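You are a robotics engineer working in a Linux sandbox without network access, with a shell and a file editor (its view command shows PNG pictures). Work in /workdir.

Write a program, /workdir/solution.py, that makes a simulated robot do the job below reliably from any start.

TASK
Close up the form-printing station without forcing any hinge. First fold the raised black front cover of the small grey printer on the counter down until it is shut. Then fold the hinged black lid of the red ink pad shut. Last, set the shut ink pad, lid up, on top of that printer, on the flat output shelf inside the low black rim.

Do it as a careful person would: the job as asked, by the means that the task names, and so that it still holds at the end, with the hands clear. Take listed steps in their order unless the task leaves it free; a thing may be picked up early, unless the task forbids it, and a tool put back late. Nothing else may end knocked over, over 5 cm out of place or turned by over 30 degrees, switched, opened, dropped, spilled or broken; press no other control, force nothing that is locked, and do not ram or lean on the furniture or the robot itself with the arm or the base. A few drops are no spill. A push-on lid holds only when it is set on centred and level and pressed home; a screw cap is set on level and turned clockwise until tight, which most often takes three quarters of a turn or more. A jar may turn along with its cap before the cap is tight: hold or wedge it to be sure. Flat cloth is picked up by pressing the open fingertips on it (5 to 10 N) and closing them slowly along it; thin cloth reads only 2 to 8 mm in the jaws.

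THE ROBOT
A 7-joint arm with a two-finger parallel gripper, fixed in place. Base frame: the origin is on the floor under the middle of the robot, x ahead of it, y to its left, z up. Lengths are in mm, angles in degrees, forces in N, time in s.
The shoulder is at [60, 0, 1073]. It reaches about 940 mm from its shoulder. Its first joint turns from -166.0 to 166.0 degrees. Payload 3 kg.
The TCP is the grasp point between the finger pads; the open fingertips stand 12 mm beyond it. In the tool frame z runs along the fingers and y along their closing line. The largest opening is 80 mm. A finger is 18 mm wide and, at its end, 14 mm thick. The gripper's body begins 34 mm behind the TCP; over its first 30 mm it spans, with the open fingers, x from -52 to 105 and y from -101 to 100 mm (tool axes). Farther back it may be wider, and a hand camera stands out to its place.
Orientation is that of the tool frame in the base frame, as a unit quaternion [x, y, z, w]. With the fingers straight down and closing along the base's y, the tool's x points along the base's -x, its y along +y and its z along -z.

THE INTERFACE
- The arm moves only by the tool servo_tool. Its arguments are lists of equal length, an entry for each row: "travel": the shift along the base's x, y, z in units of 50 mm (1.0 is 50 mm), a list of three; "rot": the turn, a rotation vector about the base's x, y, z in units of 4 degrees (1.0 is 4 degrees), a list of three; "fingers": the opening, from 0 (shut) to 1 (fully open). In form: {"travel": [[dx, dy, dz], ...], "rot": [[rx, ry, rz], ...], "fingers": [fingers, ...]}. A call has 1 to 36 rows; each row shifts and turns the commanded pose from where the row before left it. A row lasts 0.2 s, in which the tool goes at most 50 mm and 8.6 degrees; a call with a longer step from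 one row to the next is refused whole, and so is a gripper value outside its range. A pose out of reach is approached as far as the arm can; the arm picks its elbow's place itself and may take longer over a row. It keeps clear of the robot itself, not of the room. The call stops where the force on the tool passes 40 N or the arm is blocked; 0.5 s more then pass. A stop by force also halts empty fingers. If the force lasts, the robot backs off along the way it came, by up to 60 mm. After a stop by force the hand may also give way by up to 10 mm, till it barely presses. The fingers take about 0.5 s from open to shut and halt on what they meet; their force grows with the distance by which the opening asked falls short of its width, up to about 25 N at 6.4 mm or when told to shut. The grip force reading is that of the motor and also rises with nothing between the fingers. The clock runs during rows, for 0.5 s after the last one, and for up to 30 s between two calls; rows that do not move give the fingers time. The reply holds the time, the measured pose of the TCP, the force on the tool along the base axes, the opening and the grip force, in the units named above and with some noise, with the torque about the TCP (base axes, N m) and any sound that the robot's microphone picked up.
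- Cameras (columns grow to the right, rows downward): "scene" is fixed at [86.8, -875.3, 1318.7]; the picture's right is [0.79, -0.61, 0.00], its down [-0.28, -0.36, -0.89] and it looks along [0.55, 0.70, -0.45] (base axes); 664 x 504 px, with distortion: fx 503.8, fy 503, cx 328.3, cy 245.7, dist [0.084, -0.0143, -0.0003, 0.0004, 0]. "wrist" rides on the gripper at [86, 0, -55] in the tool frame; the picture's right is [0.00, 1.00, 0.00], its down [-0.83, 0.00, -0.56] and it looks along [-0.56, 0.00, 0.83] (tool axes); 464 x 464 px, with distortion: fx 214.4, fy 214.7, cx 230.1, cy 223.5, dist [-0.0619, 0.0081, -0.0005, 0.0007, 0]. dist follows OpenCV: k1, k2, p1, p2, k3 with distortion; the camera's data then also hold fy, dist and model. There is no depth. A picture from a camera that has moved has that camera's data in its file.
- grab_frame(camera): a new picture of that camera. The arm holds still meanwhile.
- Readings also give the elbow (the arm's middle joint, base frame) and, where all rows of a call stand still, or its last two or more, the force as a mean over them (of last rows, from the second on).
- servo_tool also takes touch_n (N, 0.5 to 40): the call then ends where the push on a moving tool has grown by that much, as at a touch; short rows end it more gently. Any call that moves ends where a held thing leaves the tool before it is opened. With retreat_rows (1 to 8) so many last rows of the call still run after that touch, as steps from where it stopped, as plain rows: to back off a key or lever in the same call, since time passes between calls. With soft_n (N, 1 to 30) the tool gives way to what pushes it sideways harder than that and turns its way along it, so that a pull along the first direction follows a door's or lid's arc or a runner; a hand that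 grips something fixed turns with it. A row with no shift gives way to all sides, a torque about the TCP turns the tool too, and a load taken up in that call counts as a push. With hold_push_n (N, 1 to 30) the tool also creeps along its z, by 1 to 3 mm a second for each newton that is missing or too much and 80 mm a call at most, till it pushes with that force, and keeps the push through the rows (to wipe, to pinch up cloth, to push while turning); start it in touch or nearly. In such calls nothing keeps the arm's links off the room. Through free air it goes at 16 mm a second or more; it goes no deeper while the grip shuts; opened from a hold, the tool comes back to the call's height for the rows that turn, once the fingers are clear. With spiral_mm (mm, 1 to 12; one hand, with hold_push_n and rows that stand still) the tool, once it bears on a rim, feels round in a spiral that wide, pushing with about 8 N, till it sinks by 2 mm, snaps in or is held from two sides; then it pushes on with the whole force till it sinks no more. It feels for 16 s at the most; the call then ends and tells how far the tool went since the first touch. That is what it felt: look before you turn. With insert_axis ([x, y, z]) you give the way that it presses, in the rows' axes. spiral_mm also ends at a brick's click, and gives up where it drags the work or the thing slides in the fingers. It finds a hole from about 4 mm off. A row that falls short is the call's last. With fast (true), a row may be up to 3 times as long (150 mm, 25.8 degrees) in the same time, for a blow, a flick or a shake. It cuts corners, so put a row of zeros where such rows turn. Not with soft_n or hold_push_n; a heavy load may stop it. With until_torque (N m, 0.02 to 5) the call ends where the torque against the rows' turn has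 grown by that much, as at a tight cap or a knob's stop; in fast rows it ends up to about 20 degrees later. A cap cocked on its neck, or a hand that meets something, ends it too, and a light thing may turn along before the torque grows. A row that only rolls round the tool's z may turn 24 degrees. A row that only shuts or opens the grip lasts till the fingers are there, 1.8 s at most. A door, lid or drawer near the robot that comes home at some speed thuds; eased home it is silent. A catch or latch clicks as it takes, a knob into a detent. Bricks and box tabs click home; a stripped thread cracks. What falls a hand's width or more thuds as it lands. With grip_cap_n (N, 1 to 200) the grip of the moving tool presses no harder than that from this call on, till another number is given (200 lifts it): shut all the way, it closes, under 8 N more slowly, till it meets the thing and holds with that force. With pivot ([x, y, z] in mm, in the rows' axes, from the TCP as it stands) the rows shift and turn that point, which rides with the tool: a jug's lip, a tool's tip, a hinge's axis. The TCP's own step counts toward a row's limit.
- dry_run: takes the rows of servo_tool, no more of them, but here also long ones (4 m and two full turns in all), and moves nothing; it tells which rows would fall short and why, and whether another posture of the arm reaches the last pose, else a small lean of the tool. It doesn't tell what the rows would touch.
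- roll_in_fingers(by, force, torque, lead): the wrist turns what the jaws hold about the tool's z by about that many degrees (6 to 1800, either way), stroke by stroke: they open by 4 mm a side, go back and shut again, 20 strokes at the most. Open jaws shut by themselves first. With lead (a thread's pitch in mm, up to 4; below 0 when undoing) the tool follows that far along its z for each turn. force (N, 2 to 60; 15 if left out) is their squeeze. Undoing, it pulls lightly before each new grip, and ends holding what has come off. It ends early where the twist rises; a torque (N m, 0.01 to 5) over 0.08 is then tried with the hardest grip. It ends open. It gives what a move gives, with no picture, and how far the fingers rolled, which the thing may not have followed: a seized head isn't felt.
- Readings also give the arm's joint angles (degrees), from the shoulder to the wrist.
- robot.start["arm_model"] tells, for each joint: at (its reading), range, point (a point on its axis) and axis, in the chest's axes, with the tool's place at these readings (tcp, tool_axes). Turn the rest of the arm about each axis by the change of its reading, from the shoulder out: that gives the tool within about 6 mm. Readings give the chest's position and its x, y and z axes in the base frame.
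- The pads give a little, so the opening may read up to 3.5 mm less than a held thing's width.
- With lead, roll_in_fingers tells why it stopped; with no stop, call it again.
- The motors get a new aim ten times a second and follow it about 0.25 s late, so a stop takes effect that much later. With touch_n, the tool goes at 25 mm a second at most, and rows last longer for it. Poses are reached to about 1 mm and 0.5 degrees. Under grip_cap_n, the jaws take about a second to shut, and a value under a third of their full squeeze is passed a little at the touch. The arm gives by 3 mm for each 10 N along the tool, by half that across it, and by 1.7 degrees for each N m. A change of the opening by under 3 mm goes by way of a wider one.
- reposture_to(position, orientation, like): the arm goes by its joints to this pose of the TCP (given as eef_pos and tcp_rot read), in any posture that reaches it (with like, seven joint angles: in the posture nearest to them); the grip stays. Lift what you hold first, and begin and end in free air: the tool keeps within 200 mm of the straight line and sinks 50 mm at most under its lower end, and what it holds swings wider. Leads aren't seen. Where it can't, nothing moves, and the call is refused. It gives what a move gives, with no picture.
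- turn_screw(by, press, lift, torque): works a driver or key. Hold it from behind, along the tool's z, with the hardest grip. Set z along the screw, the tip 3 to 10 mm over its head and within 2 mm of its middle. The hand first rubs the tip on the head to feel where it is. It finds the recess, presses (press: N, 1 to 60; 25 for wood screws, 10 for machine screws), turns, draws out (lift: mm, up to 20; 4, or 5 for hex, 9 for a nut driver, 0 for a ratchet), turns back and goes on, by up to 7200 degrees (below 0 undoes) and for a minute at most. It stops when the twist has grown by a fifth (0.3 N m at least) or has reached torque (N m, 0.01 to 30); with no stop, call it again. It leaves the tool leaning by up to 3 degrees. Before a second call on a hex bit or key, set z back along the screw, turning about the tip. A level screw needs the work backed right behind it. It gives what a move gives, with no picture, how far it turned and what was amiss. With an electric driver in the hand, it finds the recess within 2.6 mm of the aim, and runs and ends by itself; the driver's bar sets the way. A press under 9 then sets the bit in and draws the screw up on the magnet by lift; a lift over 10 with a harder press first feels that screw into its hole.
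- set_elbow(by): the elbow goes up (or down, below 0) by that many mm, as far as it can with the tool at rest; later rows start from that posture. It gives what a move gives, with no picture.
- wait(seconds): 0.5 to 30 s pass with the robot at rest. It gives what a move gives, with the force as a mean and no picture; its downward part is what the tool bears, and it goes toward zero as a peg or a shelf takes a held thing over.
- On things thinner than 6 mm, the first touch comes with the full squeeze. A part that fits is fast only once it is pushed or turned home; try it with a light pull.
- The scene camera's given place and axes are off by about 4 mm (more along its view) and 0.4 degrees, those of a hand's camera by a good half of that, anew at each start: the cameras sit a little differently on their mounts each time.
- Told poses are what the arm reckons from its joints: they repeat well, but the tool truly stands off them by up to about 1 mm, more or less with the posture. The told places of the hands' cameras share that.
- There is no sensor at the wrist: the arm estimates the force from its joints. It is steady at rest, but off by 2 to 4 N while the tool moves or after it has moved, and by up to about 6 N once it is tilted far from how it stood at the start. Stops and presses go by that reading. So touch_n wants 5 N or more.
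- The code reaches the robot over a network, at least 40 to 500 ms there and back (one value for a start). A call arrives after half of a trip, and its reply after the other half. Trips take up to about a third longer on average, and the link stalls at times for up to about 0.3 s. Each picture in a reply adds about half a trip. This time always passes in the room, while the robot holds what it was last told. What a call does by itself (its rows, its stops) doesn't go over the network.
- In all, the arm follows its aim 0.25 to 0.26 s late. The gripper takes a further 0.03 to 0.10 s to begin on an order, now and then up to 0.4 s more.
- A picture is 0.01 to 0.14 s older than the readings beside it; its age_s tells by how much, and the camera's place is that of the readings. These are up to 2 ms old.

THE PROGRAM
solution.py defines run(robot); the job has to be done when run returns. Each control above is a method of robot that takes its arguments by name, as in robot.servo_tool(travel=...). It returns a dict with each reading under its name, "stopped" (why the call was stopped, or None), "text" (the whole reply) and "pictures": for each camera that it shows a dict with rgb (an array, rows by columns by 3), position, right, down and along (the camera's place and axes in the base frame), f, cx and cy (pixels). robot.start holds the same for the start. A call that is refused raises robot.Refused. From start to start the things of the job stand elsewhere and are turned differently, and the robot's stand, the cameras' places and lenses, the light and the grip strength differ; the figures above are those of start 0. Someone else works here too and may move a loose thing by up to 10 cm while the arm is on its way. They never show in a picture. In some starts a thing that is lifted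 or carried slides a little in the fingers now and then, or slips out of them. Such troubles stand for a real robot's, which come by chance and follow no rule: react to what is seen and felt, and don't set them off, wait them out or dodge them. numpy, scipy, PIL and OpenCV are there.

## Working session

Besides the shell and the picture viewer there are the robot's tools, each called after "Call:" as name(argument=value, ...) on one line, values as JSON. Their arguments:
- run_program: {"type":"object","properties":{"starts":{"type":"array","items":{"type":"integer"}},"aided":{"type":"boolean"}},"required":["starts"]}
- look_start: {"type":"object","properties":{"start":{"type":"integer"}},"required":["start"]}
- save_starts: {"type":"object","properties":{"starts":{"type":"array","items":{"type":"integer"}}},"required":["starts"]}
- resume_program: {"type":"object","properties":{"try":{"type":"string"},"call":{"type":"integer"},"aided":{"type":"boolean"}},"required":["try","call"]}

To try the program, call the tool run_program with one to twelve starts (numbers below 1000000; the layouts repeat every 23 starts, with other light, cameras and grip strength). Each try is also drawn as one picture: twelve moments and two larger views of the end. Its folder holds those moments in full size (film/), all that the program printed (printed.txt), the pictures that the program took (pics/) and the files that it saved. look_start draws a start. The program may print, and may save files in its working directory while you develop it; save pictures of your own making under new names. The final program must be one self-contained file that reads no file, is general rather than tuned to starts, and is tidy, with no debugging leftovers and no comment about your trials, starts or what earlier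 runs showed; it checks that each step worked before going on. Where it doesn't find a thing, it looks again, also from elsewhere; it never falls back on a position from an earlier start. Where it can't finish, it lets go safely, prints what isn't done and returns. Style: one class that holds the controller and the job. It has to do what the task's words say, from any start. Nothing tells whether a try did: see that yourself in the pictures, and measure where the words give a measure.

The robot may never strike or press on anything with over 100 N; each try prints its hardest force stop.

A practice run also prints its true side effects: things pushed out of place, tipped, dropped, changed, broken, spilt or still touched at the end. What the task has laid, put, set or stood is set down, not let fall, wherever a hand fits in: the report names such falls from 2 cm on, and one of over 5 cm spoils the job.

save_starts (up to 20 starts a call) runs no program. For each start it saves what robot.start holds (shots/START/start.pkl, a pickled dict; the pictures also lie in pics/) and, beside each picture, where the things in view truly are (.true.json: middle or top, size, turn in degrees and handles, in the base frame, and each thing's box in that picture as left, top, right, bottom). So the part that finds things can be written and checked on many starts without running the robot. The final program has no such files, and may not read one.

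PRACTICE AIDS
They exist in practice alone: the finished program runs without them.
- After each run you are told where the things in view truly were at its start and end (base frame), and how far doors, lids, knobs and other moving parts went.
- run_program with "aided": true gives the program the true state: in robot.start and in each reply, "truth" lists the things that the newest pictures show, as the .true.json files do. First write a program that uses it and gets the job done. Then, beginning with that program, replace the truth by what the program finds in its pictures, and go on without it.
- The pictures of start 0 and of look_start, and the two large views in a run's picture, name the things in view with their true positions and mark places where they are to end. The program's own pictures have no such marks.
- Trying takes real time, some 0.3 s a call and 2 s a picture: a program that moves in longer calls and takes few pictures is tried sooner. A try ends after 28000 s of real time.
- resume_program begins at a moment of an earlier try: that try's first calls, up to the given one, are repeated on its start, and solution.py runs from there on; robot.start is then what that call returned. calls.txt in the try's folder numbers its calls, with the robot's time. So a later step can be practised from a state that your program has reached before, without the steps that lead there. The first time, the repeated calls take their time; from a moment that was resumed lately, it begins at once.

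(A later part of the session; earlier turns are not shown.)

```bash
cd /workdir && sed -n 330,660p sol.py
```

```text
    # ------------------------------------------------------------------ pictures

    def view(self, picture, mounted=True):
        """A picture with its camera's pose, the hand in front of it, and its light and red channels."""
        rgb = cv2.GaussianBlur(picture["rgb"].astype(np.float32), (0, 0), 0.6)
        position, rotation = self.pose()
        if mounted:
            place, axes = position + rotation @ self.mount[0], self.mount[1] @ rotation.T
        else:
            place = self.axes.T @ (picture["position"] - self.origin)
            axes = np.array([picture["right"], picture["down"], picture["along"]]) @ self.axes
        hand = [*self.finger_boxes(self.reading["finger_gap"]), self.box(*HAND[0])]
        hand = self.placed([(middle, turn, half + 2) for middle, turn, half in hand], position, rotation)
        return dict(picture, place=place, axes=axes, hand=hand, light=np.log(rgb[..., 1] + 40),
                    red=2 * np.clip(rgb[..., 0] - 1.4 * rgb[..., 1:].max(-1), 0, None) / (rgb[..., 0] + 30))

    def snap(self):
        return self.view(self.robot.grab_frame(camera="wrist")["pictures"]["wrist"])

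    def look(self, target, eye, spins=range(0, 360, 30)):
        """Bring the wrist camera to `eye` and take a picture of `target`; None if it can't get there."""
        ray = (target - eye) / np.linalg.norm(target - eye)
        lean = -ray[:2] / max(np.hypot(*ray[:2]), 1e-9) * np.degrees(np.arccos(-ray[2]))
        rotations = sorted((self.tool(spin, lean) @ self.turn(Y, 18) for spin in spins), key=self.roll_cost)
        poses = [(eye - rotation @ CAMERA, rotation) for rotation in rotations]
        room = self.clearance(poses, self.gap, self.movables())
        plan = self.first_workable((dict(poses=[pose]) for pose, free in zip(poses, room) if free > 18), self.gap)
        if not plan or self.follow(plan["way"], rest=2):
            return None
        return self.snap()

    @staticmethod
    def project(view, points):
        seen = (points - view["place"]) @ view["axes"].T
        x, y = np.moveaxis(seen[..., :2] / np.maximum(seen[..., 2:], 1e-3), -1, 0).clip(-2, 2)
        k1, k2, p1, p2, k3 = view["dist"]
        r = x * x + y * y
        scale = 1 + r * (k1 + r * (k2 + r * k3))
        return np.stack([view["cx"] + view["f"] * (x * scale + 2 * p1 * x * y + p2 * (r + 2 * x * x)),
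                         view["cy"] + view["fy"] * (y * scale + 2 * p2 * x * y + p1 * (r + 2 * y * y))], -1)

    @staticmethod
    def sample(image, pixels):
        return map_coordinates(image, [pixels[..., 1], pixels[..., 0]], order=1, mode="nearest")

    def visible(self, view, points, screens=()):
        """Which points are in the picture and hidden neither by the hand nor by the given boxes."""
        pixels = self.project(view, points)
        seen = ((pixels > 2) & (pixels < np.array(view["light"].shape[::-1]) - 3)).all(-1)
        for middle, axes, half in [*view["hand"], *screens]:
            eye, ray = (view["place"] - middle) @ axes, (points - view["place"]) @ axes + 1e-9
            ends = np.stack([(-half - eye) / ray, (half - eye) / ray])
            enters, leaves = ends.min(0).max(-1), ends.max(0).min(-1)
            seen &= (enters > leaves) | (leaves < 0) | (enters > 1)
        return seen

    def scan(self, view, channel, area, step, yaws, rate):
        """Rate every place and heading in a level box, seen from above: (score, place, yaw), best first."""
        centre, _, half = area
        count = int((np.linalg.norm(half) + 70) / step)
        steps = np.arange(-count, count + 1) * step
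        offsets = np.stack([*np.meshgrid(steps, steps), np.zeros((len(steps),) * 2)], -1)
        seen = self.visible(view, centre + offsets)
        allowed = (seen & (abs(offsets) <= half).all(-1)).astype(np.uint8)
        if not allowed.any():
            return []
        plane = self.sample(view[channel], self.project(view, centre + offsets))
        plane[~seen] = np.median(plane[seen])
        found = []
        for yaw in yaws:
            warp = cv2.getRotationMatrix2D((count, count), float(yaw), 1)
            rating = rate(cv2.warpAffine(plane, warp, plane.shape, borderMode=cv2.BORDER_REPLICATE))
            _, score, _, (column, row) = cv2.minMaxLoc(rating, cv2.warpAffine(allowed, warp, plane.shape))
            found.append((score, centre + self.turn(UP, yaw) @ [column - count, row - count, 0] * step, float(yaw)))
        return sorted(found, key=lambda entry: -entry[0])

    def edges(self, view, boxes, screens=(), glossy=False):
        """The visible pieces of the boxes' joint outline: (points, outward directions in the picture, doubt).

        Doubt is what an edge counts that shows the wrong way round. Glossy boxes may be lighter than
        what lies behind them, and they also show the edges between their faces.
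        """
        points, normals, doubts = [np.zeros((0, 4, 3))], [np.zeros((0, 4, 2))], []
        for index, (middle, axes, half) in enumerate(boxes):
            eye = (view["place"] - middle) @ axes
            others = [*boxes[:index], *boxes[index + 1:]]
            for k, a, b in itertools.product(range(3), (-1, 1), (-1, 1)):
                i, j = (k + 1) % 3, (k + 2) % 3
                faces = int(a * eye[i] > half[i]) + int(b * eye[j] > half[j])
                if not 1 <= faces <= 1 + glossy or half[k] < 5:
                    continue
                count = 4 * int(np.clip(half[k] / 8, 1, 9))
                along = ((np.arange(count).reshape(-1, 4, 1) + 0.5) * 2 / count - 1) * half[k]
                edge = middle + a * half[i] * axes[:, i] + b * half[j] * axes[:, j] + along * axes[:, k]
                out = np.cross(axes[:, k], edge[0, 0] - view["place"])
                out *= np.sign(out @ (edge[0, 0] - middle)) / np.linalg.norm(out)
                beside = edge + 2 * out
                behind = 2 * beside - view["place"]
                edge = edge[(self.visible(view, beside, screens) & self.visible(view, behind, others)).all(1)]
                pixels = self.project(view, edge)
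                normal = (self.project(view, edge + axes[:, k]) - pixels)[..., ::-1] * [1, -1]
                normal *= np.sign((normal * (self.project(view, edge + out) - pixels)).sum(-1, keepdims=True))
                points.append(edge)
                normals.append(normal / (np.linalg.norm(normal, axis=-1, keepdims=True) + 1e-9))
                doubts += [faces / 2 if glossy else -1] * len(edge)
        return np.concatenate(points), np.concatenate(normals), np.array(doubts)

    def contrast(self, view, channel, points, normals, reach):
        """How much darker, or redder, the picture is just inside each piece of edge than just outside."""
        pixels = self.project(view, points)
        outside, inside = (self.sample(view[channel], pixels + side * reach * normals).mean(-1) for side in (1, -1))
        return outside - inside if channel == "light" else inside - outside

    def align(self, view, outlines, pivot, span, turn_span, least):
        """Shift and turn outlines, level, onto the picture's edges: (shift, turn, share that fits).

        The share is out of the pieces in sight, but out of no fewer than `least`.
        """
        doubts = np.hstack([outline[3] for outline in outlines])
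        outer = doubts < 1
        if outer.sum() < 4:
            return np.zeros(3), 0.0, 0.0
        moves = np.array(list(itertools.product(np.linspace(-1, 1, 7), repeat=3))) * [span, span, turn_span]
        pixel = np.linalg.norm(pivot - view["place"]) / view["f"]
        best = np.zeros(3)
        for scale in (1, 0.5, 0.25, 0.1, 0.04):
            trials = best + moves * scale
            turns = self.turn(-UP, trials[:, 2])[:, None]
            pivots = pivot + (trials * [1, 1, 0])[:, None, None]
            reach = max(1.3, 0.3 * span * scale / pixel)
            steps = np.hstack([self.contrast(view, channel, (points - pivot) @ turns + pivots, normals, reach)
                               for channel, points, normals, _ in outlines])
            index = np.tanh(np.maximum(steps, -doubts * steps)[:, outer] / 0.5).sum(1).argmax()
            best = trials[index]
        fitting = (steps[index] > 0.1) + np.maximum(doubts, 0) * (steps[index] < -0.2)
        return best * [1, 1, 0], best[2], float(fitting[outer].sum() / max(outer.sum(), least))

    # ------------------------------------------------------------------ finding things

    def calibrate_camera(self):
        """Find where the wrist camera really sits, by the edges of the open fingers' dark pads."""
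        view = self.view(self.robot.start["pictures"]["wrist"], mounted=False)
        position, rotation = self.pose()
        edges = np.array([np.linspace(*ends, 12) for ends in FINGER_EDGES]) + Y * self.reading["finger_gap"] / 2
        points = position + np.concatenate([edges * [1, -1, 1], edges]).reshape(-1, 1, 3) @ rotation.T
        outward = np.repeat([[[-1, 0]], [[1, 0]]], len(points) // 2, 0)
        moves = np.array(list(itertools.product(np.linspace(-1, 1, 9), repeat=3)))
        best = np.zeros(3)
        for span in (10, 5, 2.5, 1.2, 0.6):
            trials = best + span * moves
            steps = self.contrast(view, "light", points - trials[:, None, None], outward, max(1, span / 2))
            best = trials[np.tanh(steps / 0.5).sum(1).argmax()]
        self.mount = (view["place"] + best - position) @ rotation, view["axes"] @ rotation

    def fit_printer(self, view, origin, yaw, span):
        """Refine a guess at the station frame: (share of the marks that fits, origin, yaw)."""
        middle = np.array([-100, 0, SHELF_Z])
        for span in (span, 5):
            marks = self.placed([self.box(*corners) for corners in MARKS], origin, self.turn(UP, yaw))
            pivot = origin + self.turn(UP, yaw) @ middle
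            shift, turn, share = self.align(view, [("light", *self.edges(view, marks))], pivot, span, span / 4, 44)
            yaw += turn
            origin = pivot + shift - self.turn(UP, yaw) @ middle
        return share, origin, yaw

    def spot_printer(self, view, radius):
        """Search for the long dark slot in a plain light top, with the dark front beside it."""
        def rate(plane):
            groove = np.minimum(np.roll(plane, 2, 1), np.roll(plane, -2, 1)) - plane
            slot = cv2.blur(cv2.dilate(groove, np.ones((1, 3))).clip(0, 0.2), (1, 77)) / 0.2
            shade = cv2.blur(plane, (11, 61))
            front = (np.roll(shade, -9, 1) - np.roll(shade, -30, 1)).clip(0, 0.5) / 0.5
            rough = cv2.blur(abs(plane - np.roll(plane, 1, 1)).clip(0, 0.2), (5, 51)) / 0.2
            return slot * front - np.roll(rough, 6, 1) - np.roll(rough, -6, 1)

        base = -self.axes.T @ self.origin
        area = self.box((-radius, -radius, SHELF_Z), (radius, radius, SHELF_Z))
        slots = [(slot, yaw) for _, slot, yaw in self.scan(view, "light", area, 4, range(0, 360, 3), rate)
                 if (slot - base) @ self.turn(UP, yaw)[:, 1] > 300 and np.hypot(*(slot - base)[:2]) < 1050]
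        fits = [self.fit_printer(view, slot - self.turn(UP, yaw) @ [-75, along, SHELF_Z], yaw, 20)
                for slot, yaw in slots[:3] for along in (-60, -30, 0, 30, 60)]
        return max(fits, key=lambda fit: fit[0], default=(0, None, None))

    def set_frame(self, origin, yaw):
        """Take a pose given in the present frame as the station frame."""
        self.origin, self.axes = self.origin + self.axes @ origin, self.axes @ self.turn(UP, yaw)
        cover = self.cover()
        front = self.placed([self.box((-8, -179, -60), (100, 200, -1))], cover["hinge"], cover["axes"])
        self.surfaces = [self.box(*corners) for corners in SURFACES] + front
        self.obstacles = [self.box(*corners) for corners in OBSTACLES]

    def overviews(self):
        """The start's pictures, then pictures from high up, outward from where the scene camera looks."""
        scene = self.robot.start["pictures"]["scene"]
        yield from [self.view(self.robot.start["pictures"]["wrist"]), self.view(scene, mounted=False)]
        aim = scene["position"] + scene["along"] * (850 - scene["position"][2]) / scene["along"][2]
        for aside in (0, 40, -40, 80, -80):
            heading = np.degrees(np.arctan2(aim[1], aim[0])) + aside
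            out = self.turn(UP, heading) @ X
            view = self.look(750 * out + 850 * UP, 450 * out + 1280 * UP, [heading + 180])
            if view:
                yield view

    def find_station(self):
        self.calibrate_camera()
        for overview in self.overviews():
            share, origin, yaw = self.spot_printer(overview, 1000)
            if share < 0.6:
                continue
            self.set_frame(origin, yaw)
            self.set_gap(0)
            for eye in ([-20, -200, 1180], [-70, -260, 1170]):
                view = self.look(np.array([-20, -70, SHELF_Z]), np.array(eye, float), [-90])
                if not view:
                    continue
                share, origin, yaw = self.spot_printer(view, 220)
                if share > 0.75 and np.linalg.norm(origin) < 120:
                    self.set_frame(origin, yaw)
                    return
            self.origin, self.axes = np.zeros(3), np.eye(3)
            self.surfaces, self.obstacles = [], []
        raise RuntimeError("the printer wasn't found")

    def flap_angle(self, view, flap, angles, screens=()):
        """The angle at which a flap's edges stand out most: (their strength, that angle)."""
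        def strength(angle):
            points, normals, doubts = self.edges(view, [self.flap_box(flap, angle)], screens, True)
            steps = self.contrast(view, "light", points, normals, 1.5)
            return (np.tanh(np.maximum(steps, -doubts * steps) / 0.25) - 0.3).sum()

        return max((strength(angle), float(angle)) for angle in angles)

    def fit_pad(self, view, pad, span, by_lid=False):
        """Refine a guess at the ink pad's place; `share` tells how much of its outline the picture shows."""
        for span in (span, 3):
            *base, lid = self.pad_boxes(pad)
            outlines = [("red", *self.edges(view, base[:1], [lid, *self.cover_boxes()]))]
            if by_lid or not base:
                outlines.append(("light", *self.edges(view, [*base[1:], lid], self.cover_boxes(), True)))
            shift, turn, share = self.align(view, outlines, pad["foot"], span, 0.8 * span, 15)
            pad = dict(pad, foot=pad["foot"] + shift, yaw=pad["yaw"] + turn, share=share)
        return pad

    def spot_pad(self, view, area):
        """Search a level area for the open pad's red felt, or else for the shut pad's oblong top."""
        def red(plane):
            return cv2.blur(plane, (51, 31))

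        def oblong(plane):
            sides = []
            for axis, half, length in ((0, 18, (45, 1)), (1, 27, (1, 29))):
                step = cv2.blur(np.roll(plane, 2, axis) - np.roll(plane, -2, axis), length)
                sides += [np.roll(np.tanh(np.maximum(way * step, -0.4 * way * step) / 0.3), way * half, axis)
                          for way in (1, -1)]
            rough = cv2.blur(abs(cv2.Laplacian(plane, -1)), (47, 29))
            return np.mean(sides, 0) + np.min(sides, 0) - 10 * rough

        middle, axes, half = self.box(*area)
        fits = []
        for score, felt, yaw in self.scan(view, "red", (middle + 10 * UP, axes, half), 2, range(0, 180, 4), red)[:1]:
            for side in (0, 180) if score > 0.08 else ():
                pad = dict(foot=felt - 10 * UP, yaw=yaw + side, angle=90)
                for span, angles in ((14, np.arange(8, 179, 3)), (6, np.arange(8, 179, 2)), (3, None)):
                    pad = self.fit_pad(view, pad, span)
                    angles = pad["angle"] + np.arange(-3, 3.1, 0.5) if angles is None else angles
                    strength, pad["angle"] = self.flap_angle(view, self.lid(pad), angles, self.pad_boxes(pad)[:2])
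                fits.append((strength + 20 * pad["share"], self.fit_pad(view, pad, 3, by_lid=True)))
        if not fits:
            tops = self.scan(view, "light", (middle + 16 * UP, axes, half), 2, range(0, 180, 4), oblong)
            for _, top, yaw in tops[:3]:
                pad = self.fit_pad(view, dict(foot=top - 16 * UP, yaw=yaw, angle=0), 6)
                fits.append((pad["share"], pad))
        return max(fits, key=lambda fit: fit[0])[1] if fits else None

    def find_pad(self):
        """Look for the ink pad from above, and from other sides until its outline is plain.

        A shut pad looks alike from both sides, so its hinge is taken to have stayed on the side where it was.
        """
        areas = (FREE_COUNTER, PRINTER_TOP) if self.pose()[0][0] > 0 else (PRINTER_TOP, FREE_COUNTER)
        for eyes, area in itertools.product(zip(COUNTER_EYES, PRINTER_EYES), areas):
            around = self.box(*area)[0]
            view = self.look(around, around + eyes[area == PRINTER_TOP])
            pad = view and self.spot_pad(view, area)
            if pad and pad["share"] > 0.7:
                if self.pad and pad["angle"] == 0:
                    pad["yaw"] = self.pad["yaw"] + self.skew(pad["yaw"] - self.pad["yaw"])
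                self.pad = pad
                self.raise_elbow()
                return pad
        raise RuntimeError("the ink pad isn't to be seen")

    def apart(self, pad, other):
        return np.linalg.norm(pad["foot"] - other["foot"]) + abs(self.skew(pad["yaw"] - other["yaw"]))

    def pad_stayed(self, tolerance):
        """Look once more from close by, in case the pad was moved while the arm came.

        The look is held to less where it has raised a false alarm about the same place before.
        """
        pad = self.fit_pad(self.snap(), self.pad, 8, by_lid=True)
        alarms = sum(self.apart(self.pad, doubted) < 4 and abs(self.pad["angle"] - doubted["angle"]) < 6
                     for doubted in self.doubted)
        if pad["share"] > 0.5 - 0.17 * alarms and self.apart(pad, self.pad) < tolerance + 4 * alarms:
            return self.pad if alarms else pad
        self.doubted.append(self.pad)
        return None

    # ------------------------------------------------------------------ folding a flap

    def fingertip_on(self, flap, angle, radius, offset, rotations):
        """Poses at which the shut fingers rest on a flap's outer face, their tip coming this near the hinge."""
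        axes = flap["axes"] @ self.turn(-Y, angle)
        length, _, face = flap["panel"][0] + flap["panel"][2]
        frames = np.transpose(rotations, (0, 2, 1)) @ axes
        points = self.skin(self.finger_boxes(0), 6)
        outward = radius - (points[points[:, 2] > 11] @ frames)[..., 0].min(1)
        points = points @ frames
        depth = np.where(points[..., 0] + outward[:, None] < length + 1, -points[..., 2], -np.inf).max(1)
        local = np.column_stack([outward, offset - 10 * frames[:, 2, 1], face + depth])
        return list(zip(flap["hinge"] + local @ axes.T, rotations))

    def fold_options(self, flap, angles, radii, offsets, others):
        """Ways to get behind a flap and push it through `angles`, the roomiest and plainest first."""
        leans = np.array([(0, 0)] + [size * self.turn(UP, toward)[:2, 0] for size in (12, 24, 35, 45)
                                     for toward in range(0, 360, 45)])
        spins = np.arange(0, 360, 15)
        rotations = np.array([self.tool(spin, lean) for spin in spins for lean in leans])
        behind = (flap["axes"] @ self.turn(-Y, angles[0]))[:, 2]
        above = UP - 1.2 * min(0, behind @ UP + 0.3) * behind
```

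```bash
cd /workdir && sed -n 660,1100p sol.py; cat dbg.py; cat hook.py; cat sm.sh; cat lg.sh; cat ed.py
```

```text
        def room(poses, angle, shift=0):
            poses = [(position + shift, rotation) for position, rotation in poses]
            return self.clearance(poses, 0, [*others, self.flap_box(flap, angle)], touching=True)

        def entry_room(poses, margin):
            return np.min([room(poses, angles[0], margin * behind + rise * above) for rise in (0, 30)], 0)

        ranked = []
        for offset, dislike in offsets:
            first, last = (self.fingertip_on(flap, angles[end], radii[end], offset, rotations) for end in (0, -1))
            glancing = np.clip(0.75 + rotations[:, :, 2] @ flap["axes"][:, 2], 0, None)
            values = np.minimum([entry_room(first, 9), room(last, 0)], 16) - [0 * glancing, 20 * glancing]
            values = values.reshape(2, len(spins), -1) - 0.12 * np.hypot(*leans.T)
            for spin, worth, choice in zip(spins, values.max(2).T, values.argmax(2).T):
                worth = min(worth) + 0.3 * max(worth) - dislike - self.roll_cost(self.tool(spin))
                ranked.append((worth, offset, spin, leans[choice]))
        for _, offset, spin, ends in sorted(ranked, key=lambda entry: -entry[0]):
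            arc = [self.fingertip_on(flap, angle, radius, offset, self.tool(spin, lean)[None])[0]
                   for angle, radius, lean in zip(angles, radii, np.linspace(*ends, len(angles)))]
            spare, margin = max((min(entry_room(arc[:1], margin)[0], margin), margin) for margin in range(4, 15, 2))
            spare = min(spare, *(room([pose], angle)[0] for pose, angle in zip(arc, angles)))
            if spare > 3.5:
                entry = [(arc[0][0] + margin * behind + rise * above, arc[0][1]) for rise in (30, 0)]
                yield dict(poses=entry + arc, room=spare, how=(offset, spin, *ends, margin))

    def fold(self, flap, plan, slack, still_there=lambda: True):
        """Get behind the flap, push it along its arc and ease it home; true if it stops as a shut flap does."""
        hover, entry, *arc, shut = plan["poses"]
        if self.follow(plan["way"], rest=2) or not still_there():
            return False
        if self.move(entry, 5, touch_n=8) or not still_there():
            self.move(hover, 10)
            return False
        off_face = flap["axes"][:, 2]
        home = False
        if not self.follow(self.chain([entry, *arc, (shut[0] + 5 * off_face, shut[1])], 5), touch_n=9):
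            touched = self.move((shut[0] - 7 * off_face, shut[1]), 0.4, rest=0, touch_n=5)
            home = bool(touched) and (self.pose()[0] - shut[0]) @ off_face < slack
        self.shift(25 * off_face - 25 * self.pose()[1][:, 2], 12)
        return home

    def shut_cover(self):
        cover = self.cover()
        self.set_gap(0)
        angles = np.linspace(108, 0, 13)
        for _ in range(3):
            self.cover_angle = 100
            options = self.fold_options(cover, angles, np.linspace(68, 58, 13), [(-110, 0)], [self.box(*PAD_ROOM)])
            plan = self.first_workable(options, 0)
            if plan and self.fold(cover, plan, 4):
                self.cover_angle = 0
                return
        raise RuntimeError("the printer's cover wouldn't shut")

    def shut_lid(self):
        for _ in range(6):
            pad = self.find_pad()
            if pad["angle"] == 0:
                return
            lid = self.lid(pad)
            angles = np.linspace(pad["angle"], 0, 13)
            radii = np.interp(angles, [0, 35, 75], [46, 48, 62])
            self.set_gap(0)
            options = self.fold_options(lid, angles, radii, [(0, 0), (-30, 4), (30, 4)], self.cover_boxes())
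            plan = self.first_workable(options, 0)
            if not plan:
                raise RuntimeError("there is no room to reach behind the ink pad's lid")
            if self.fold(lid, plan, 2, lambda: self.pad_stayed(max(5, plan["room"] - 3))):
                self.pad = dict(pad, angle=0)
        raise RuntimeError("the ink pad's lid wouldn't shut")

    # ------------------------------------------------------------------ shelving the pad

    def grips(self):
        """Grips across the pad's middle, in its own frame, each with a place on the shelf that it can reach.

        Those are liked best that keep the hand upright and out of the paper stack's way.
        """
        grips = []
        for side, tilt in itertools.product((0, 180), range(-40, 41, 5)):
            rotation = self.tool(side) @ self.turn(Y, tilt)
            position = UP * (1 + 12 * abs(rotation[2, 2]) + 8.5 * abs(rotation[2, 0]))
            for y, yaw in itertools.product((0, -25, -48), (90, -90)):
                release = (np.array([-127, y, SHELF_Z]) + position, self.turn(UP, yaw) @ rotation)
                if self.stretch(release) < WRIST_REACH and self.clearance([release], OPEN, [], touching=True)[0] > 1:
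                    dislike = 0.1 * abs(tilt) + 0.04 * abs(y) + 0.06 * max((self.hand_points @ release[1][1]).max(), 55)
                    grips.append(dict(position=position, rotation=rotation, release=release, dislike=dislike))
        return grips

    def grasps(self, grips, pad):
        """The grips as poses on this pad, with their room and worth, best first."""
        axes = self.turn(UP, pad["yaw"])
        poses = [(pad["foot"] + axes @ grip["position"], axes @ grip["rotation"]) for grip in grips]
        rooms = self.clearance(poses, OPEN, self.cover_boxes(), touching=True)
        return sorted((dict(grip, poses=[self.backed(pose, 45), pose], room=room, worth=min(room, 12) - grip["dislike"])
                       for grip, pose, room in zip(grips, poses, rooms)), key=lambda grasp: -grasp["worth"])

    def pad_in_hand(self, grip):
        return self.placed([(UP * PAD_HALF[2] - grip["position"], np.eye(3), PAD_HALF)], np.zeros(3), grip["rotation"].T)

    def plan_carry(self, joints, start, goal, held):
        """Rows that lift the pad, turn it while it is low, raise it well inside the counter's edge and bring it over."""
        above = (goal[0] + HIGH_LIFT, goal[1])
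        stops = [(start[0] + HIGH_LIFT, start[1]), above]
        if start[0][2] < SHELF_Z:
            for y in range(-95, -150, -5):
                shaft = [(np.array([ROOMY_PLACE[0], y, z]), goal[1]) for z in (start[0][2] + LIFT[2], above[0][2])]
                if self.clearance(self.line(*shaft, 20), OPEN, [], held=held).min() > 10:
                    break
            stops = [(start[0] + LIFT, start[1]), *shaft, above]
        path = self.line((start[0] + 15 * UP, start[1]), stops[0], 12) + stops[:1]
        joints = self.rehearse(joints, path)
        for first, last in zip(stops, stops[1:]):
            way = joints is not None and self.route(joints, first, last, OPEN, held)
            if not way:
                return None
            path, joints = path + way[0], way[1]
        return path if self.rehearse(joints, self.line(above, goal, 25)) is not None else None

    def plan_grasp(self, grips, pad, least_room):
        """The best grasp from which the pad has a short way to the shelf, well inside the counter's edge."""
        best = None
        for grasp in [grasp for grasp in self.grasps(grips, pad) if grasp["room"] > least_room][:50]:
            if best and best["worth"] > grasp["worth"] - 0.5:
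                break
            hover, pose = grasp["poses"]
            way = self.route(self.joints(), self.pose(), hover, OPEN)
            joints = way and self.rehearse(way[1], self.line(hover, pose, 25))
            carry = joints is not None and self.plan_carry(joints, pose, grasp["release"], self.pad_in_hand(grasp))
            if carry:
                overhang = sum(max(COUNTER_EDGE + 50 - row[0][1], 0) for row in carry)
                worth = grasp["worth"] - 0.008 * overhang - 0.08 * max(len(carry) - 50, 0)
                if not best or worth > best["worth"]:
                    best = dict(grasp, way=way[0], carry=carry, worth=worth)
        return best

    def slide_options(self, pad, goal, gap):
        """Ways to press the fingertips on the shut pad and to slide it to the goal, best first."""
        tips = self.skin(self.finger_boxes(gap), 30)
        leans = [(0, 0)] if gap else [(0, 0), (12, 0), (12, 15), (24, 15), (35, 20)]
        spins = [pad["yaw"] - 90, pad["yaw"] + 90] if gap else range(0, 360, 15)
        options = []
        for (lean, nearer), spin in itertools.product(leans, spins):
            rotation = self.tool(spin, (0, -lean))
            points = tips @ rotation.T
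            lowest = points[points[:, 2] < points[:, 2].min() + 1].mean(0)
            press = (pad["foot"] + [0, -nearer, 2 * PAD_HALF[2]] - lowest, rotation)
            end = (press[0] + goal["foot"] - pad["foot"], self.turn(UP, goal["yaw"] - pad["yaw"]) @ rotation)
            stops = [(press[0] + 25 * UP, rotation), press, end]
            room = self.clearance(self.chain(stops, 25), gap, self.cover_boxes(), touching=True).min()
            if room > 3:
                worth = min(room, 16) - 0.15 * (lean + nearer) - self.roll_cost(rotation)
                options.append(dict(poses=stops, worth=worth))
        return sorted(options, key=lambda option: -option["worth"])

    def slide_pad(self, pad):
        """Slide the shut pad to where the hand has room to grasp it; fingertips set apart also turn it."""
        foot, yaw = (ROOMY_PLACE, 0) if pad["foot"][2] < SHELF_Z else (np.array([-105, -40, SHELF_Z]), 90)
        skew = self.skew(pad["yaw"] - yaw)
        for gap, twist in ((70, TWIST_SLIP * (np.clip(skew, -12, 12) - skew)), (0, 0)):
            goal = dict(pad, foot=foot, yaw=pad["yaw"] + twist)
            plan = self.first_workable(self.slide_options(pad, goal, gap), gap)
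            if plan:
                break
        else:
            raise RuntimeError("there is no room to reach the ink pad")
        self.set_gap(gap)
        if self.follow(plan["way"], rest=2) or not self.pad_stayed(6 if gap else 10):
            return False
        _, press, end = plan["poses"]
        if not self.move((press[0] + 4 * UP, press[1]), 5, touch_n=8):
            if self.shift(-10 * UP, 0.8, rest=0, touch_n=5):
                self.move((self.pose()[0] + end[0] - press[0], end[1]), 6, hold_push_n=7)
                self.pad = goal
        self.shift(35 * UP, 12)
        return True

    def holding(self):
        return abs(self.reading["finger_gap"] - 2 * PAD_HALF[1]) < 5

    def take(self, grasp):
        """Bring the open fingers down on both sides of the pad and shut them; true if they hold it."""
        self.set_gap(OPEN)
        pad = not self.follow(grasp["way"], rest=2) and self.pad_stayed(8)
        if not pad:
            return False
        axes = self.turn(UP, pad["yaw"])
        pose = (pad["foot"] + axes @ grasp["position"], axes @ grasp["rotation"])
        self.move(self.backed(pose, 26), 10)
        self.move(pose, 3, touch_n=7)
        if self.pose()[0][2] - pose[0][2] < 3:
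            self.set_gap(0)
            if self.holding():
                return True
            self.set_gap(OPEN)
        self.move(self.backed(self.pose(), 45), 12)
        return False

    def carry(self, path):
        """Carry the pad along a path, and put it back if the arm is stopped; true if the pad arrives."""
        start = self.pose()
        if self.follow(path, rest=2) and self.holding():
            reached = np.argmin([np.linalg.norm(row[0] - self.pose()[0]) for row in path])
            self.follow(path[reached::-1])
            self.set_down(start)
        turned = self.pose()[1] @ start[1].T
        self.pad["yaw"] += np.degrees(np.arctan2(turned[1, 0], turned[0, 0]))
        return self.holding()

    def fold_tray(self, pose):
        """Rest the edge of a tray that dangles from the held lid on the surface, and swing the lid down over it."""
        hinge = self.turn(UP, self.pad["yaw"]) @ Y
        start = pose[0] + 56 * X * (hinge @ X < 0)
        self.move((pose[0] + HIGH_LIFT, pose[1]), 10)
        self.move((start + HIGH_LIFT, pose[1]), 10)
        if self.move((start + LIFT, pose[1]), 1.5, rest=0, touch_n=5):
            touch = self.pose()[0]
            self.follow([(touch + 73 * (np.sin(angle) * hinge - (1 - np.cos(angle)) * UP), pose[1])
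                         for angle in np.radians(range(5, 55, 5))])
        self.shift((pose[0][2] + 22 - self.pose()[0][2]) * UP, 4, touch_n=7)

    def set_down(self, pose):
        """Lower the pad till it is borne, let go and back off; true if it didn't slip out on the way down.

        A touch high up means that the pad has slid so far in the fingers that its tray hangs open.
        A light grip on the last stretch lets a pad that has tipped in the fingers settle flat.
        """
        for _ in range(3):
            self.move((pose[0] + 14 * UP, pose[1]), 5, touch_n=7)
            if not self.holding() or self.pose()[0][2] < pose[0][2] + 40:
                break
            self.fold_tray(pose)
        if self.holding():
            self.move((pose[0] - 6 * UP, pose[1]), 1, rest=0, touch_n=5, grip_cap_n=8)
        gently = self.holding() or self.pose()[0][2] < pose[0][2] + 10
        self.pad["foot"] = pose[0] * [1, 1, 0] + UP * (SHELF_Z if pose[0][2] > SHELF_Z else COUNTER_Z)
        self.set_gap(OPEN)
        self.shift(20 * UP, 7, grip_cap_n=200)
        self.move(self.backed(self.pose(), 35), 15)
        return gently

    def on_shelf(self, pad):
        corners = self.skin(self.pad_boxes(pad), 200)[:, :2]
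        return pad["angle"] == 0 and (corners > SHELF_LOW).all() and (corners < SHELF_HIGH).all()

    def shelve_pad(self):
        grips, least_room, set_gently = self.grips(), 8, False
        for _ in range(12):
            if self.pad["angle"] > 0:
                self.shut_lid()
            if set_gently and self.on_shelf(self.pad):
                return
            grasp = self.plan_grasp(grips, self.pad, least_room)
            if not grasp:
                least_room = max(least_room - 2 * self.slide_pad(self.pad), 1)
            elif self.take(grasp):
                set_gently = self.carry(grasp["carry"]) and self.set_down(grasp["release"])
            self.find_pad()
        raise RuntimeError("the ink pad wouldn't be brought inside the rim")

    # ------------------------------------------------------------------ the job

    def work(self):
        steps = [("find the printer", self.find_station), ("shut the printer's cover", self.shut_cover),
                 ("shut the ink pad", self.shut_lid), ("set the ink pad on the shelf", self.shelve_pad)]
        for index, (_, step) in enumerate(steps):
            try:
                step()
            except (RuntimeError, self.robot.Refused) as trouble:
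                print(f"Stopped: {trouble}. Not done: {'; '.join(name for name, _ in steps[index:])}.")
                return
        print("Done: the cover and the ink pad are shut, and the pad lies on the output shelf.")


def run(robot):
    StationCloser(robot).work()


# ---- development wrapper
import pickle as _pk, time as _tm
np.set_printoptions(precision=1, suppress=True, linewidth=220, legacy='1.25')
import builtins as _b
_log=open('log.txt','w')
def _p(*a): _b.print(*a,file=_log,flush=True)
class Dbg(StationCloser):
    def __init__(s, robot):
        super().__init__(robot); s.T = {}; s.views = []; s.upd(robot.start); s.lastpad=None
    def upd(s, r):
        for t in r.get('truth') or []: s.T[t['name']] = t
    def tp(s):
        p = s.T.get('ink pad')
        if not p: return ''
        yaw = np.degrees(np.arctan2(s.axes[1, 0], s.axes[0, 0]))
        return f"TRUE pad {s.axes.T@(np.array(p['centre'])-s.origin)} yaw {(p['yaw']-yaw+180)%360-180:.0f} tilt {p['tilt']} lid {s.T.get('ink pad lid',{}).get('now')} cov {s.T.get('printer cover',{}).get('now')}"
    def follow(s, path, rest=1, **k):
        r = super().follow(path, rest, **k); s.upd(s.reading); d = s.reading
        _p(f"  t{d['time']} n{len(path)} {k or ''} at {s.pose()[0]} err {s.pose()[0]-path[-1][0]} F {s.axes.T@d['contact_force']} gap {d['finger_gap']} q {np.round(d['joint angles']).astype(int)} {s.tp()} {'HEARD '+str(d['heard']) if d.get('heard') else ''} {'STOP '+r[:90] if r else ''}")
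        return r
    def raise_elbow(s):
        q=s.joints();super().raise_elbow()
        if abs(q[2])>35:_p('elbow',q,s.joints(),s.reading['text'][:200])
    def snap(s):
        g = s.robot.grab_frame(camera='wrist'); s.upd(g); p = g['pictures']['wrist']
        s.views.append(dict(picture=p, reading={k: v for k, v in s.reading.items() if k not in ('pictures', 'truth')}, origin=s.origin, axes=s.axes, truth=dict(s.T), pad=s.pad, held=s.holding(), tag=s.tag))
        return s.view(p)
    tag=''
    def set_frame(s, origin, yaw):
        super().set_frame(origin, yaw)
        c = s.T.get('printer cover'); sh = s.T.get('printer output shelf')
        _p('frame', s.origin, round(np.degrees(np.arctan2(s.axes[1, 0], s.axes[0, 0])),2), 'mount', s.mount[0], ('TRUE pivot', s.axes.T@(np.array(c['pivot'])-s.origin), sh and sh['yaw']) if c else '')
    def spot_printer(s,*a):
        r=super().spot_printer(*a);_p('spot_printer',r);return r
    def spot_pad(s, *a):
        r = super().spot_pad(*a); _p('spot_pad', r, s.tp()); s.views[-1]['tag']='spot'; s.views[-1]['fit']=r; s.views[-1]['around']=a[1]; return r
    def pad_stayed(s, tol):
        s.keep=None
        r = super().pad_stayed(tol); _p('stayed', bool(r), s.keep, s.tp()); s.views[-1]['tag']='stay'; s.views[-1]['fit']=s.keep; return r
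    def fit_pad(s,*a,**k):
        s.keep=super().fit_pad(*a,**k);return s.keep
    def first_workable(s, o, gap):
        t=_tm.process_time(); r = super().first_workable(o, gap)
        if not r or 'how' in r or 'worth' in r: _p('plan', r and {k: v for k, v in r.items() if k not in ('poses', 'way')}, round(_tm.process_time()-t,1),'s')
        return r
    def plan_grasp(s, g, p, *a):
        t=_tm.process_time(); r = super().plan_grasp(g, p, *a)
        _p('grasp', r and (r['position'], r['rotation'][:,2], r['rotation'][:,0], r['release'][0], r['release'][1][:,0], round(float(r['room']),1)), 'best room', round(float(max(x['room'] for x in s.grasps(g,p))),1), round(_tm.process_time()-t,1),'s'); return r
    def fold_tray(s, p):
        _p('dangling', s.pad['yaw'], s.tp()); super().fold_tray(p)
    def fold(s, flap, plan, *a):
        r = super().fold(flap, plan, *a); _p('fold', r, 'shut pose', plan['poses'][-1][0]); return r
def run(robot):
    j = Dbg(robot); _pk.dump(robot.start, open('start.pkl', 'wb'))
    try: j.work()
    finally: _pk.dump(j.views, open('views.pkl', 'wb'))
# test hook: the first carry loses the pad at a chosen place
_pc=Dbg.carry
def _carry(s,path):
    s.n=getattr(s,'n',0)+1
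    if s.n>1: return _pc(s,path)
    key=min(WHERE,key=lambda k:np.hypot(*(s.origin[:2]-k)))
    x,z=WHERE.get(key,(230,1030));_p('hook',key,x,z)
    i=int(np.argmin([np.hypot(p[0]-x,p[2]-z) for p,R in path]))
    f=s.follow
    def cut(path,rest=1,**k):
        del s.follow
        s.follow(path[:i-1],rest=0);s.gap=77;s.follow(path[i-1:i+1],rest=2);s.gap=0;s.follow([s.pose()],rest=3);return 'lost'
    s.follow=cut
    return _pc(s,path)
Dbg.carry=_carry
WHERE={(802,376):(230,1020),(750,226):(230,930),(374,-749):(100,1040),(801,325):(30,1040),(833,-229):(-40,1040)}
#!/bin/bash
# short summary of runs
for r in "$@"; do for d in runs/${r}_*; do echo "== $d: $(tail -n1 $d/printed.txt | cut -c1-100)"; ./lg.sh $(basename $d) 400 | awk '/hold_push|^grasp|^dangling|stayed False|fold False|plan None|gap 7[0-3]/ || /STOP/ && !/touch/' | sed -E 's/ F \[[^]]*\]//; s/ cov.*0\.0 ?//; s/\{foot.*share/share/' | cut -c1-150; done; done
#!/bin/bash
# compact log
sed -e 's/ q \[[^]]*\]//' -e 's/TRUE pad/P/' -e 's/stopped in row/row/' -e 's/the force on the tool changed by as much.*/touch/' -e "s/array//g" -e 's/\([0-9]\.[0-9][0-9]\)[0-9]*/\1/g' -e 's/  */ /g' -e 's/\[ /[/g' -e "s/'//g" -e 's/ err \[[^]]*\]//' runs/$1/log.txt | cut -c1-${2:-200}
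import re,sys
def sub(old,new,f='sol.py'):
    s=open(f).read();assert s.count(old)==1,(s.count(old),old[:60]);open(f,'w').write(s.replace(old,new))
def method(name,new,f='sol.py'):
    s=open(f).read();m=re.search(r'^    def %s\(.*?(?=^    def |^    @|^    # ---|^\ndef |\Z)'%name,s,re.S|re.M);assert m,name
    open(f,'w').write(s[:m.start()]+(new.strip('\n')+'\n\n' if new.strip() else '')+s[m.end():])
```

```bash
cd /workdir && cp sol.py sol_v3.py && cat sol.py dbg.py > solution.py && cat mc.py && cat t_plan.py && awk 'length>120{print FILENAME": "FNR": "length}' sol.py && ls runs | tail -20
```

```text
from t_plan import *
seed=int(sys.argv[1]);N=int(sys.argv[2])
for i in range(seed,seed+N):
    rng=np.random.default_rng(i);s=int(rng.integers(23));J,_=job(s)
    while True:
        pad=dict(foot=np.array([rng.uniform(150,300),rng.uniform(-135,-30),760]),yaw=rng.uniform(-180,180),angle=105)
        P=J.skin(J.pad_boxes(pad),10);P=P[P[:,2]>761]
        if J.distance(P,J.obstacles+[J.box((0,-150,760),(121,175,820))]).min()>4:break
    out=f"{i} s{s} {pad['foot'][:2].round()} {pad['yaw']:.0f} "
    try:
        J.look(np.array([-20,-70,931]),np.array([-20,-200,1180.]),[-90])
        J.cover_angle=100;a=np.linspace(108,0,13);P=J.first_workable(J.fold_options(J.cover(),a,np.linspace(68,58,13),[(-110,0)],[J.box(*sol.PAD_ROOM)]),0)
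        teleport(J,P['way']+J.chain(P['poses']+[J.backed(P['poses'][-1],45)],20));J.cover_angle=0
        J.look(C,C+[0,-65,240]);J.pad=pad
        P=J.plan_lid(pad) if hasattr(J,'plan_lid') else lidplan(J,pad);out+=f"lid {P and round(P['room'])} "
        if P:teleport(J,P['way']+J.chain(P['poses']+[J.backed(P['poses'][-1],45)],20))
        pad['angle']=0;J.pad_stayed=lambda t:True;mv=J.shift;J.shift=lambda o,st,**k:(mv(o,st),k.get('touch_n'))[1]
        out+=grasping(J)
    except Exception as e: out+=f'ERR {e!r}'
    print(out,flush=True)
from lib import *
import sol,types,time,sys
from t_pr import truth
from sol import UP,Y
from scipy.spatial.transform import Rotation as Ro
class Fake:
    Refused=KeyError
    def __init__(s,d):s.start=d
def teleport(J,path):
    q=J.rehearse(J.joints(),path,False)
    while q is None: path=path[:-1];print('(short)',end='');q=J.rehearse(J.joints(),path,False)
    p,R=path[-1];J.reading=dict(J.reading,eef_pos=J.origin+J.axes@p,tcp_rot=Ro.from_matrix(J.axes@R).as_quat());J.reading['joint angles']=q
def job(s):
    d=pickle.load(open(f'shots/{s}/start.pkl','rb'));o,yaw,T=truth(s)
    J=sol.StationCloser(Fake(d));J.set_frame(o,yaw);J.gap=0
    def follow(path,rest=1,**k):teleport(J,path)
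    J.follow=follow;J.snap=lambda:True
    p=T['ink pad'];f=J.axes.T@(np.array(p['centre'])-o);f[2]=760
    return J,dict(foot=f,yaw=p['yaw']-yaw,angle=105)
np.set_printoptions(legacy='1.25')
C=np.mean(sol.FREE_COUNTER,0)
def lidplan(J,pad):
    a=np.linspace(pad['angle'],0,13);return J.first_workable(J.fold_options(J.lid(pad),a,np.interp(a,[0,35,75],[46,48,62]),[(0,0),(-30,4),(30,4)],[J.flap_box(J.cover(),0)]),0)
def grasping(J):
    G=J.grips();out='';t=time.time()
    for k in range(4):
        J.look(C,C+[0,-65,240]) or print('NOLOOK');g=J.plan_grasp(G,J.pad,8-2*k)
        if g:break
        J.slide_pad(J.pad);out+=f"slid{J.gap} "
    out+=f"grasp {g and round(g['room'])}"
    if g:
        c=np.array([p for p,R in g['carry']]);R=g['release'][1]
        out+=f" rel y{g['release'][0][1]:.0f} cam{R[1,0]:.1f} tilt{R[1,2]:.2f} lowy {c[c[:,2]<830,1].min():.0f} highy {c[c[:,2]>830,1].min():.0f} maxz {c[:,2].max():.0f} n {len(c)} t{time.time()-t:.1f}"
    return out
if __name__=='__main__':
  for s in map(int,sys.argv[1:]):
    J,pad=job(s);t=time.time()
    print(s,pad['foot'][:2],round((pad['yaw']+180)%360-180),J.look(np.array([-20,-70,931]),np.array([-20,-200,1180.]),[-90]),end=' ')
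    J.cover_angle=100;a=np.linspace(108,0,13);P=J.first_workable(J.fold_options(J.cover(),a,np.linspace(68,58,13),[(-110,0)],[J.box(*sol.PAD_ROOM)]),0)
    print('cov',round(P['room']),P['how'][1],P['how'][2].round().tolist(),P['how'][3].round().tolist(),end=' ');teleport(J,P['way']+J.chain(P['poses']+[J.backed(P['poses'][-1],45)],20));J.cover_angle=0
    J.look(C,C+[0,-65,240]);J.pad=pad;t=time.time()
    P=lidplan(J,pad)
    print('lid',P and (round(P['room']),P['how'][:2],P['how'][2].round().tolist(),P['how'][3].round().tolist(),P['how'][4]),end=' ')
    if P:teleport(J,P['way']+J.chain(P['poses']+[J.backed(P['poses'][-1],45)],20))
    pad['angle']=0;J.pad_stayed=lambda t:True;mv=J.shift;J.shift=lambda o,st,**k:(mv(o,st),k.get('touch_n'))[1]
    print(grasping(J),flush=True)
sol.py: 181: 125
sol.py: 263: 121
sol.py: 759: 121
sol.py: 762: 121
012_start36
013_start27
014_start27
015_start10
015_start6
016_start6
017_start6
018_start2
018_start27
018_start6
019_start1
019_start17
019_start22
020_start17
020_start21
021_start28
021_start40
021_start44
021_start45
021_start47
```

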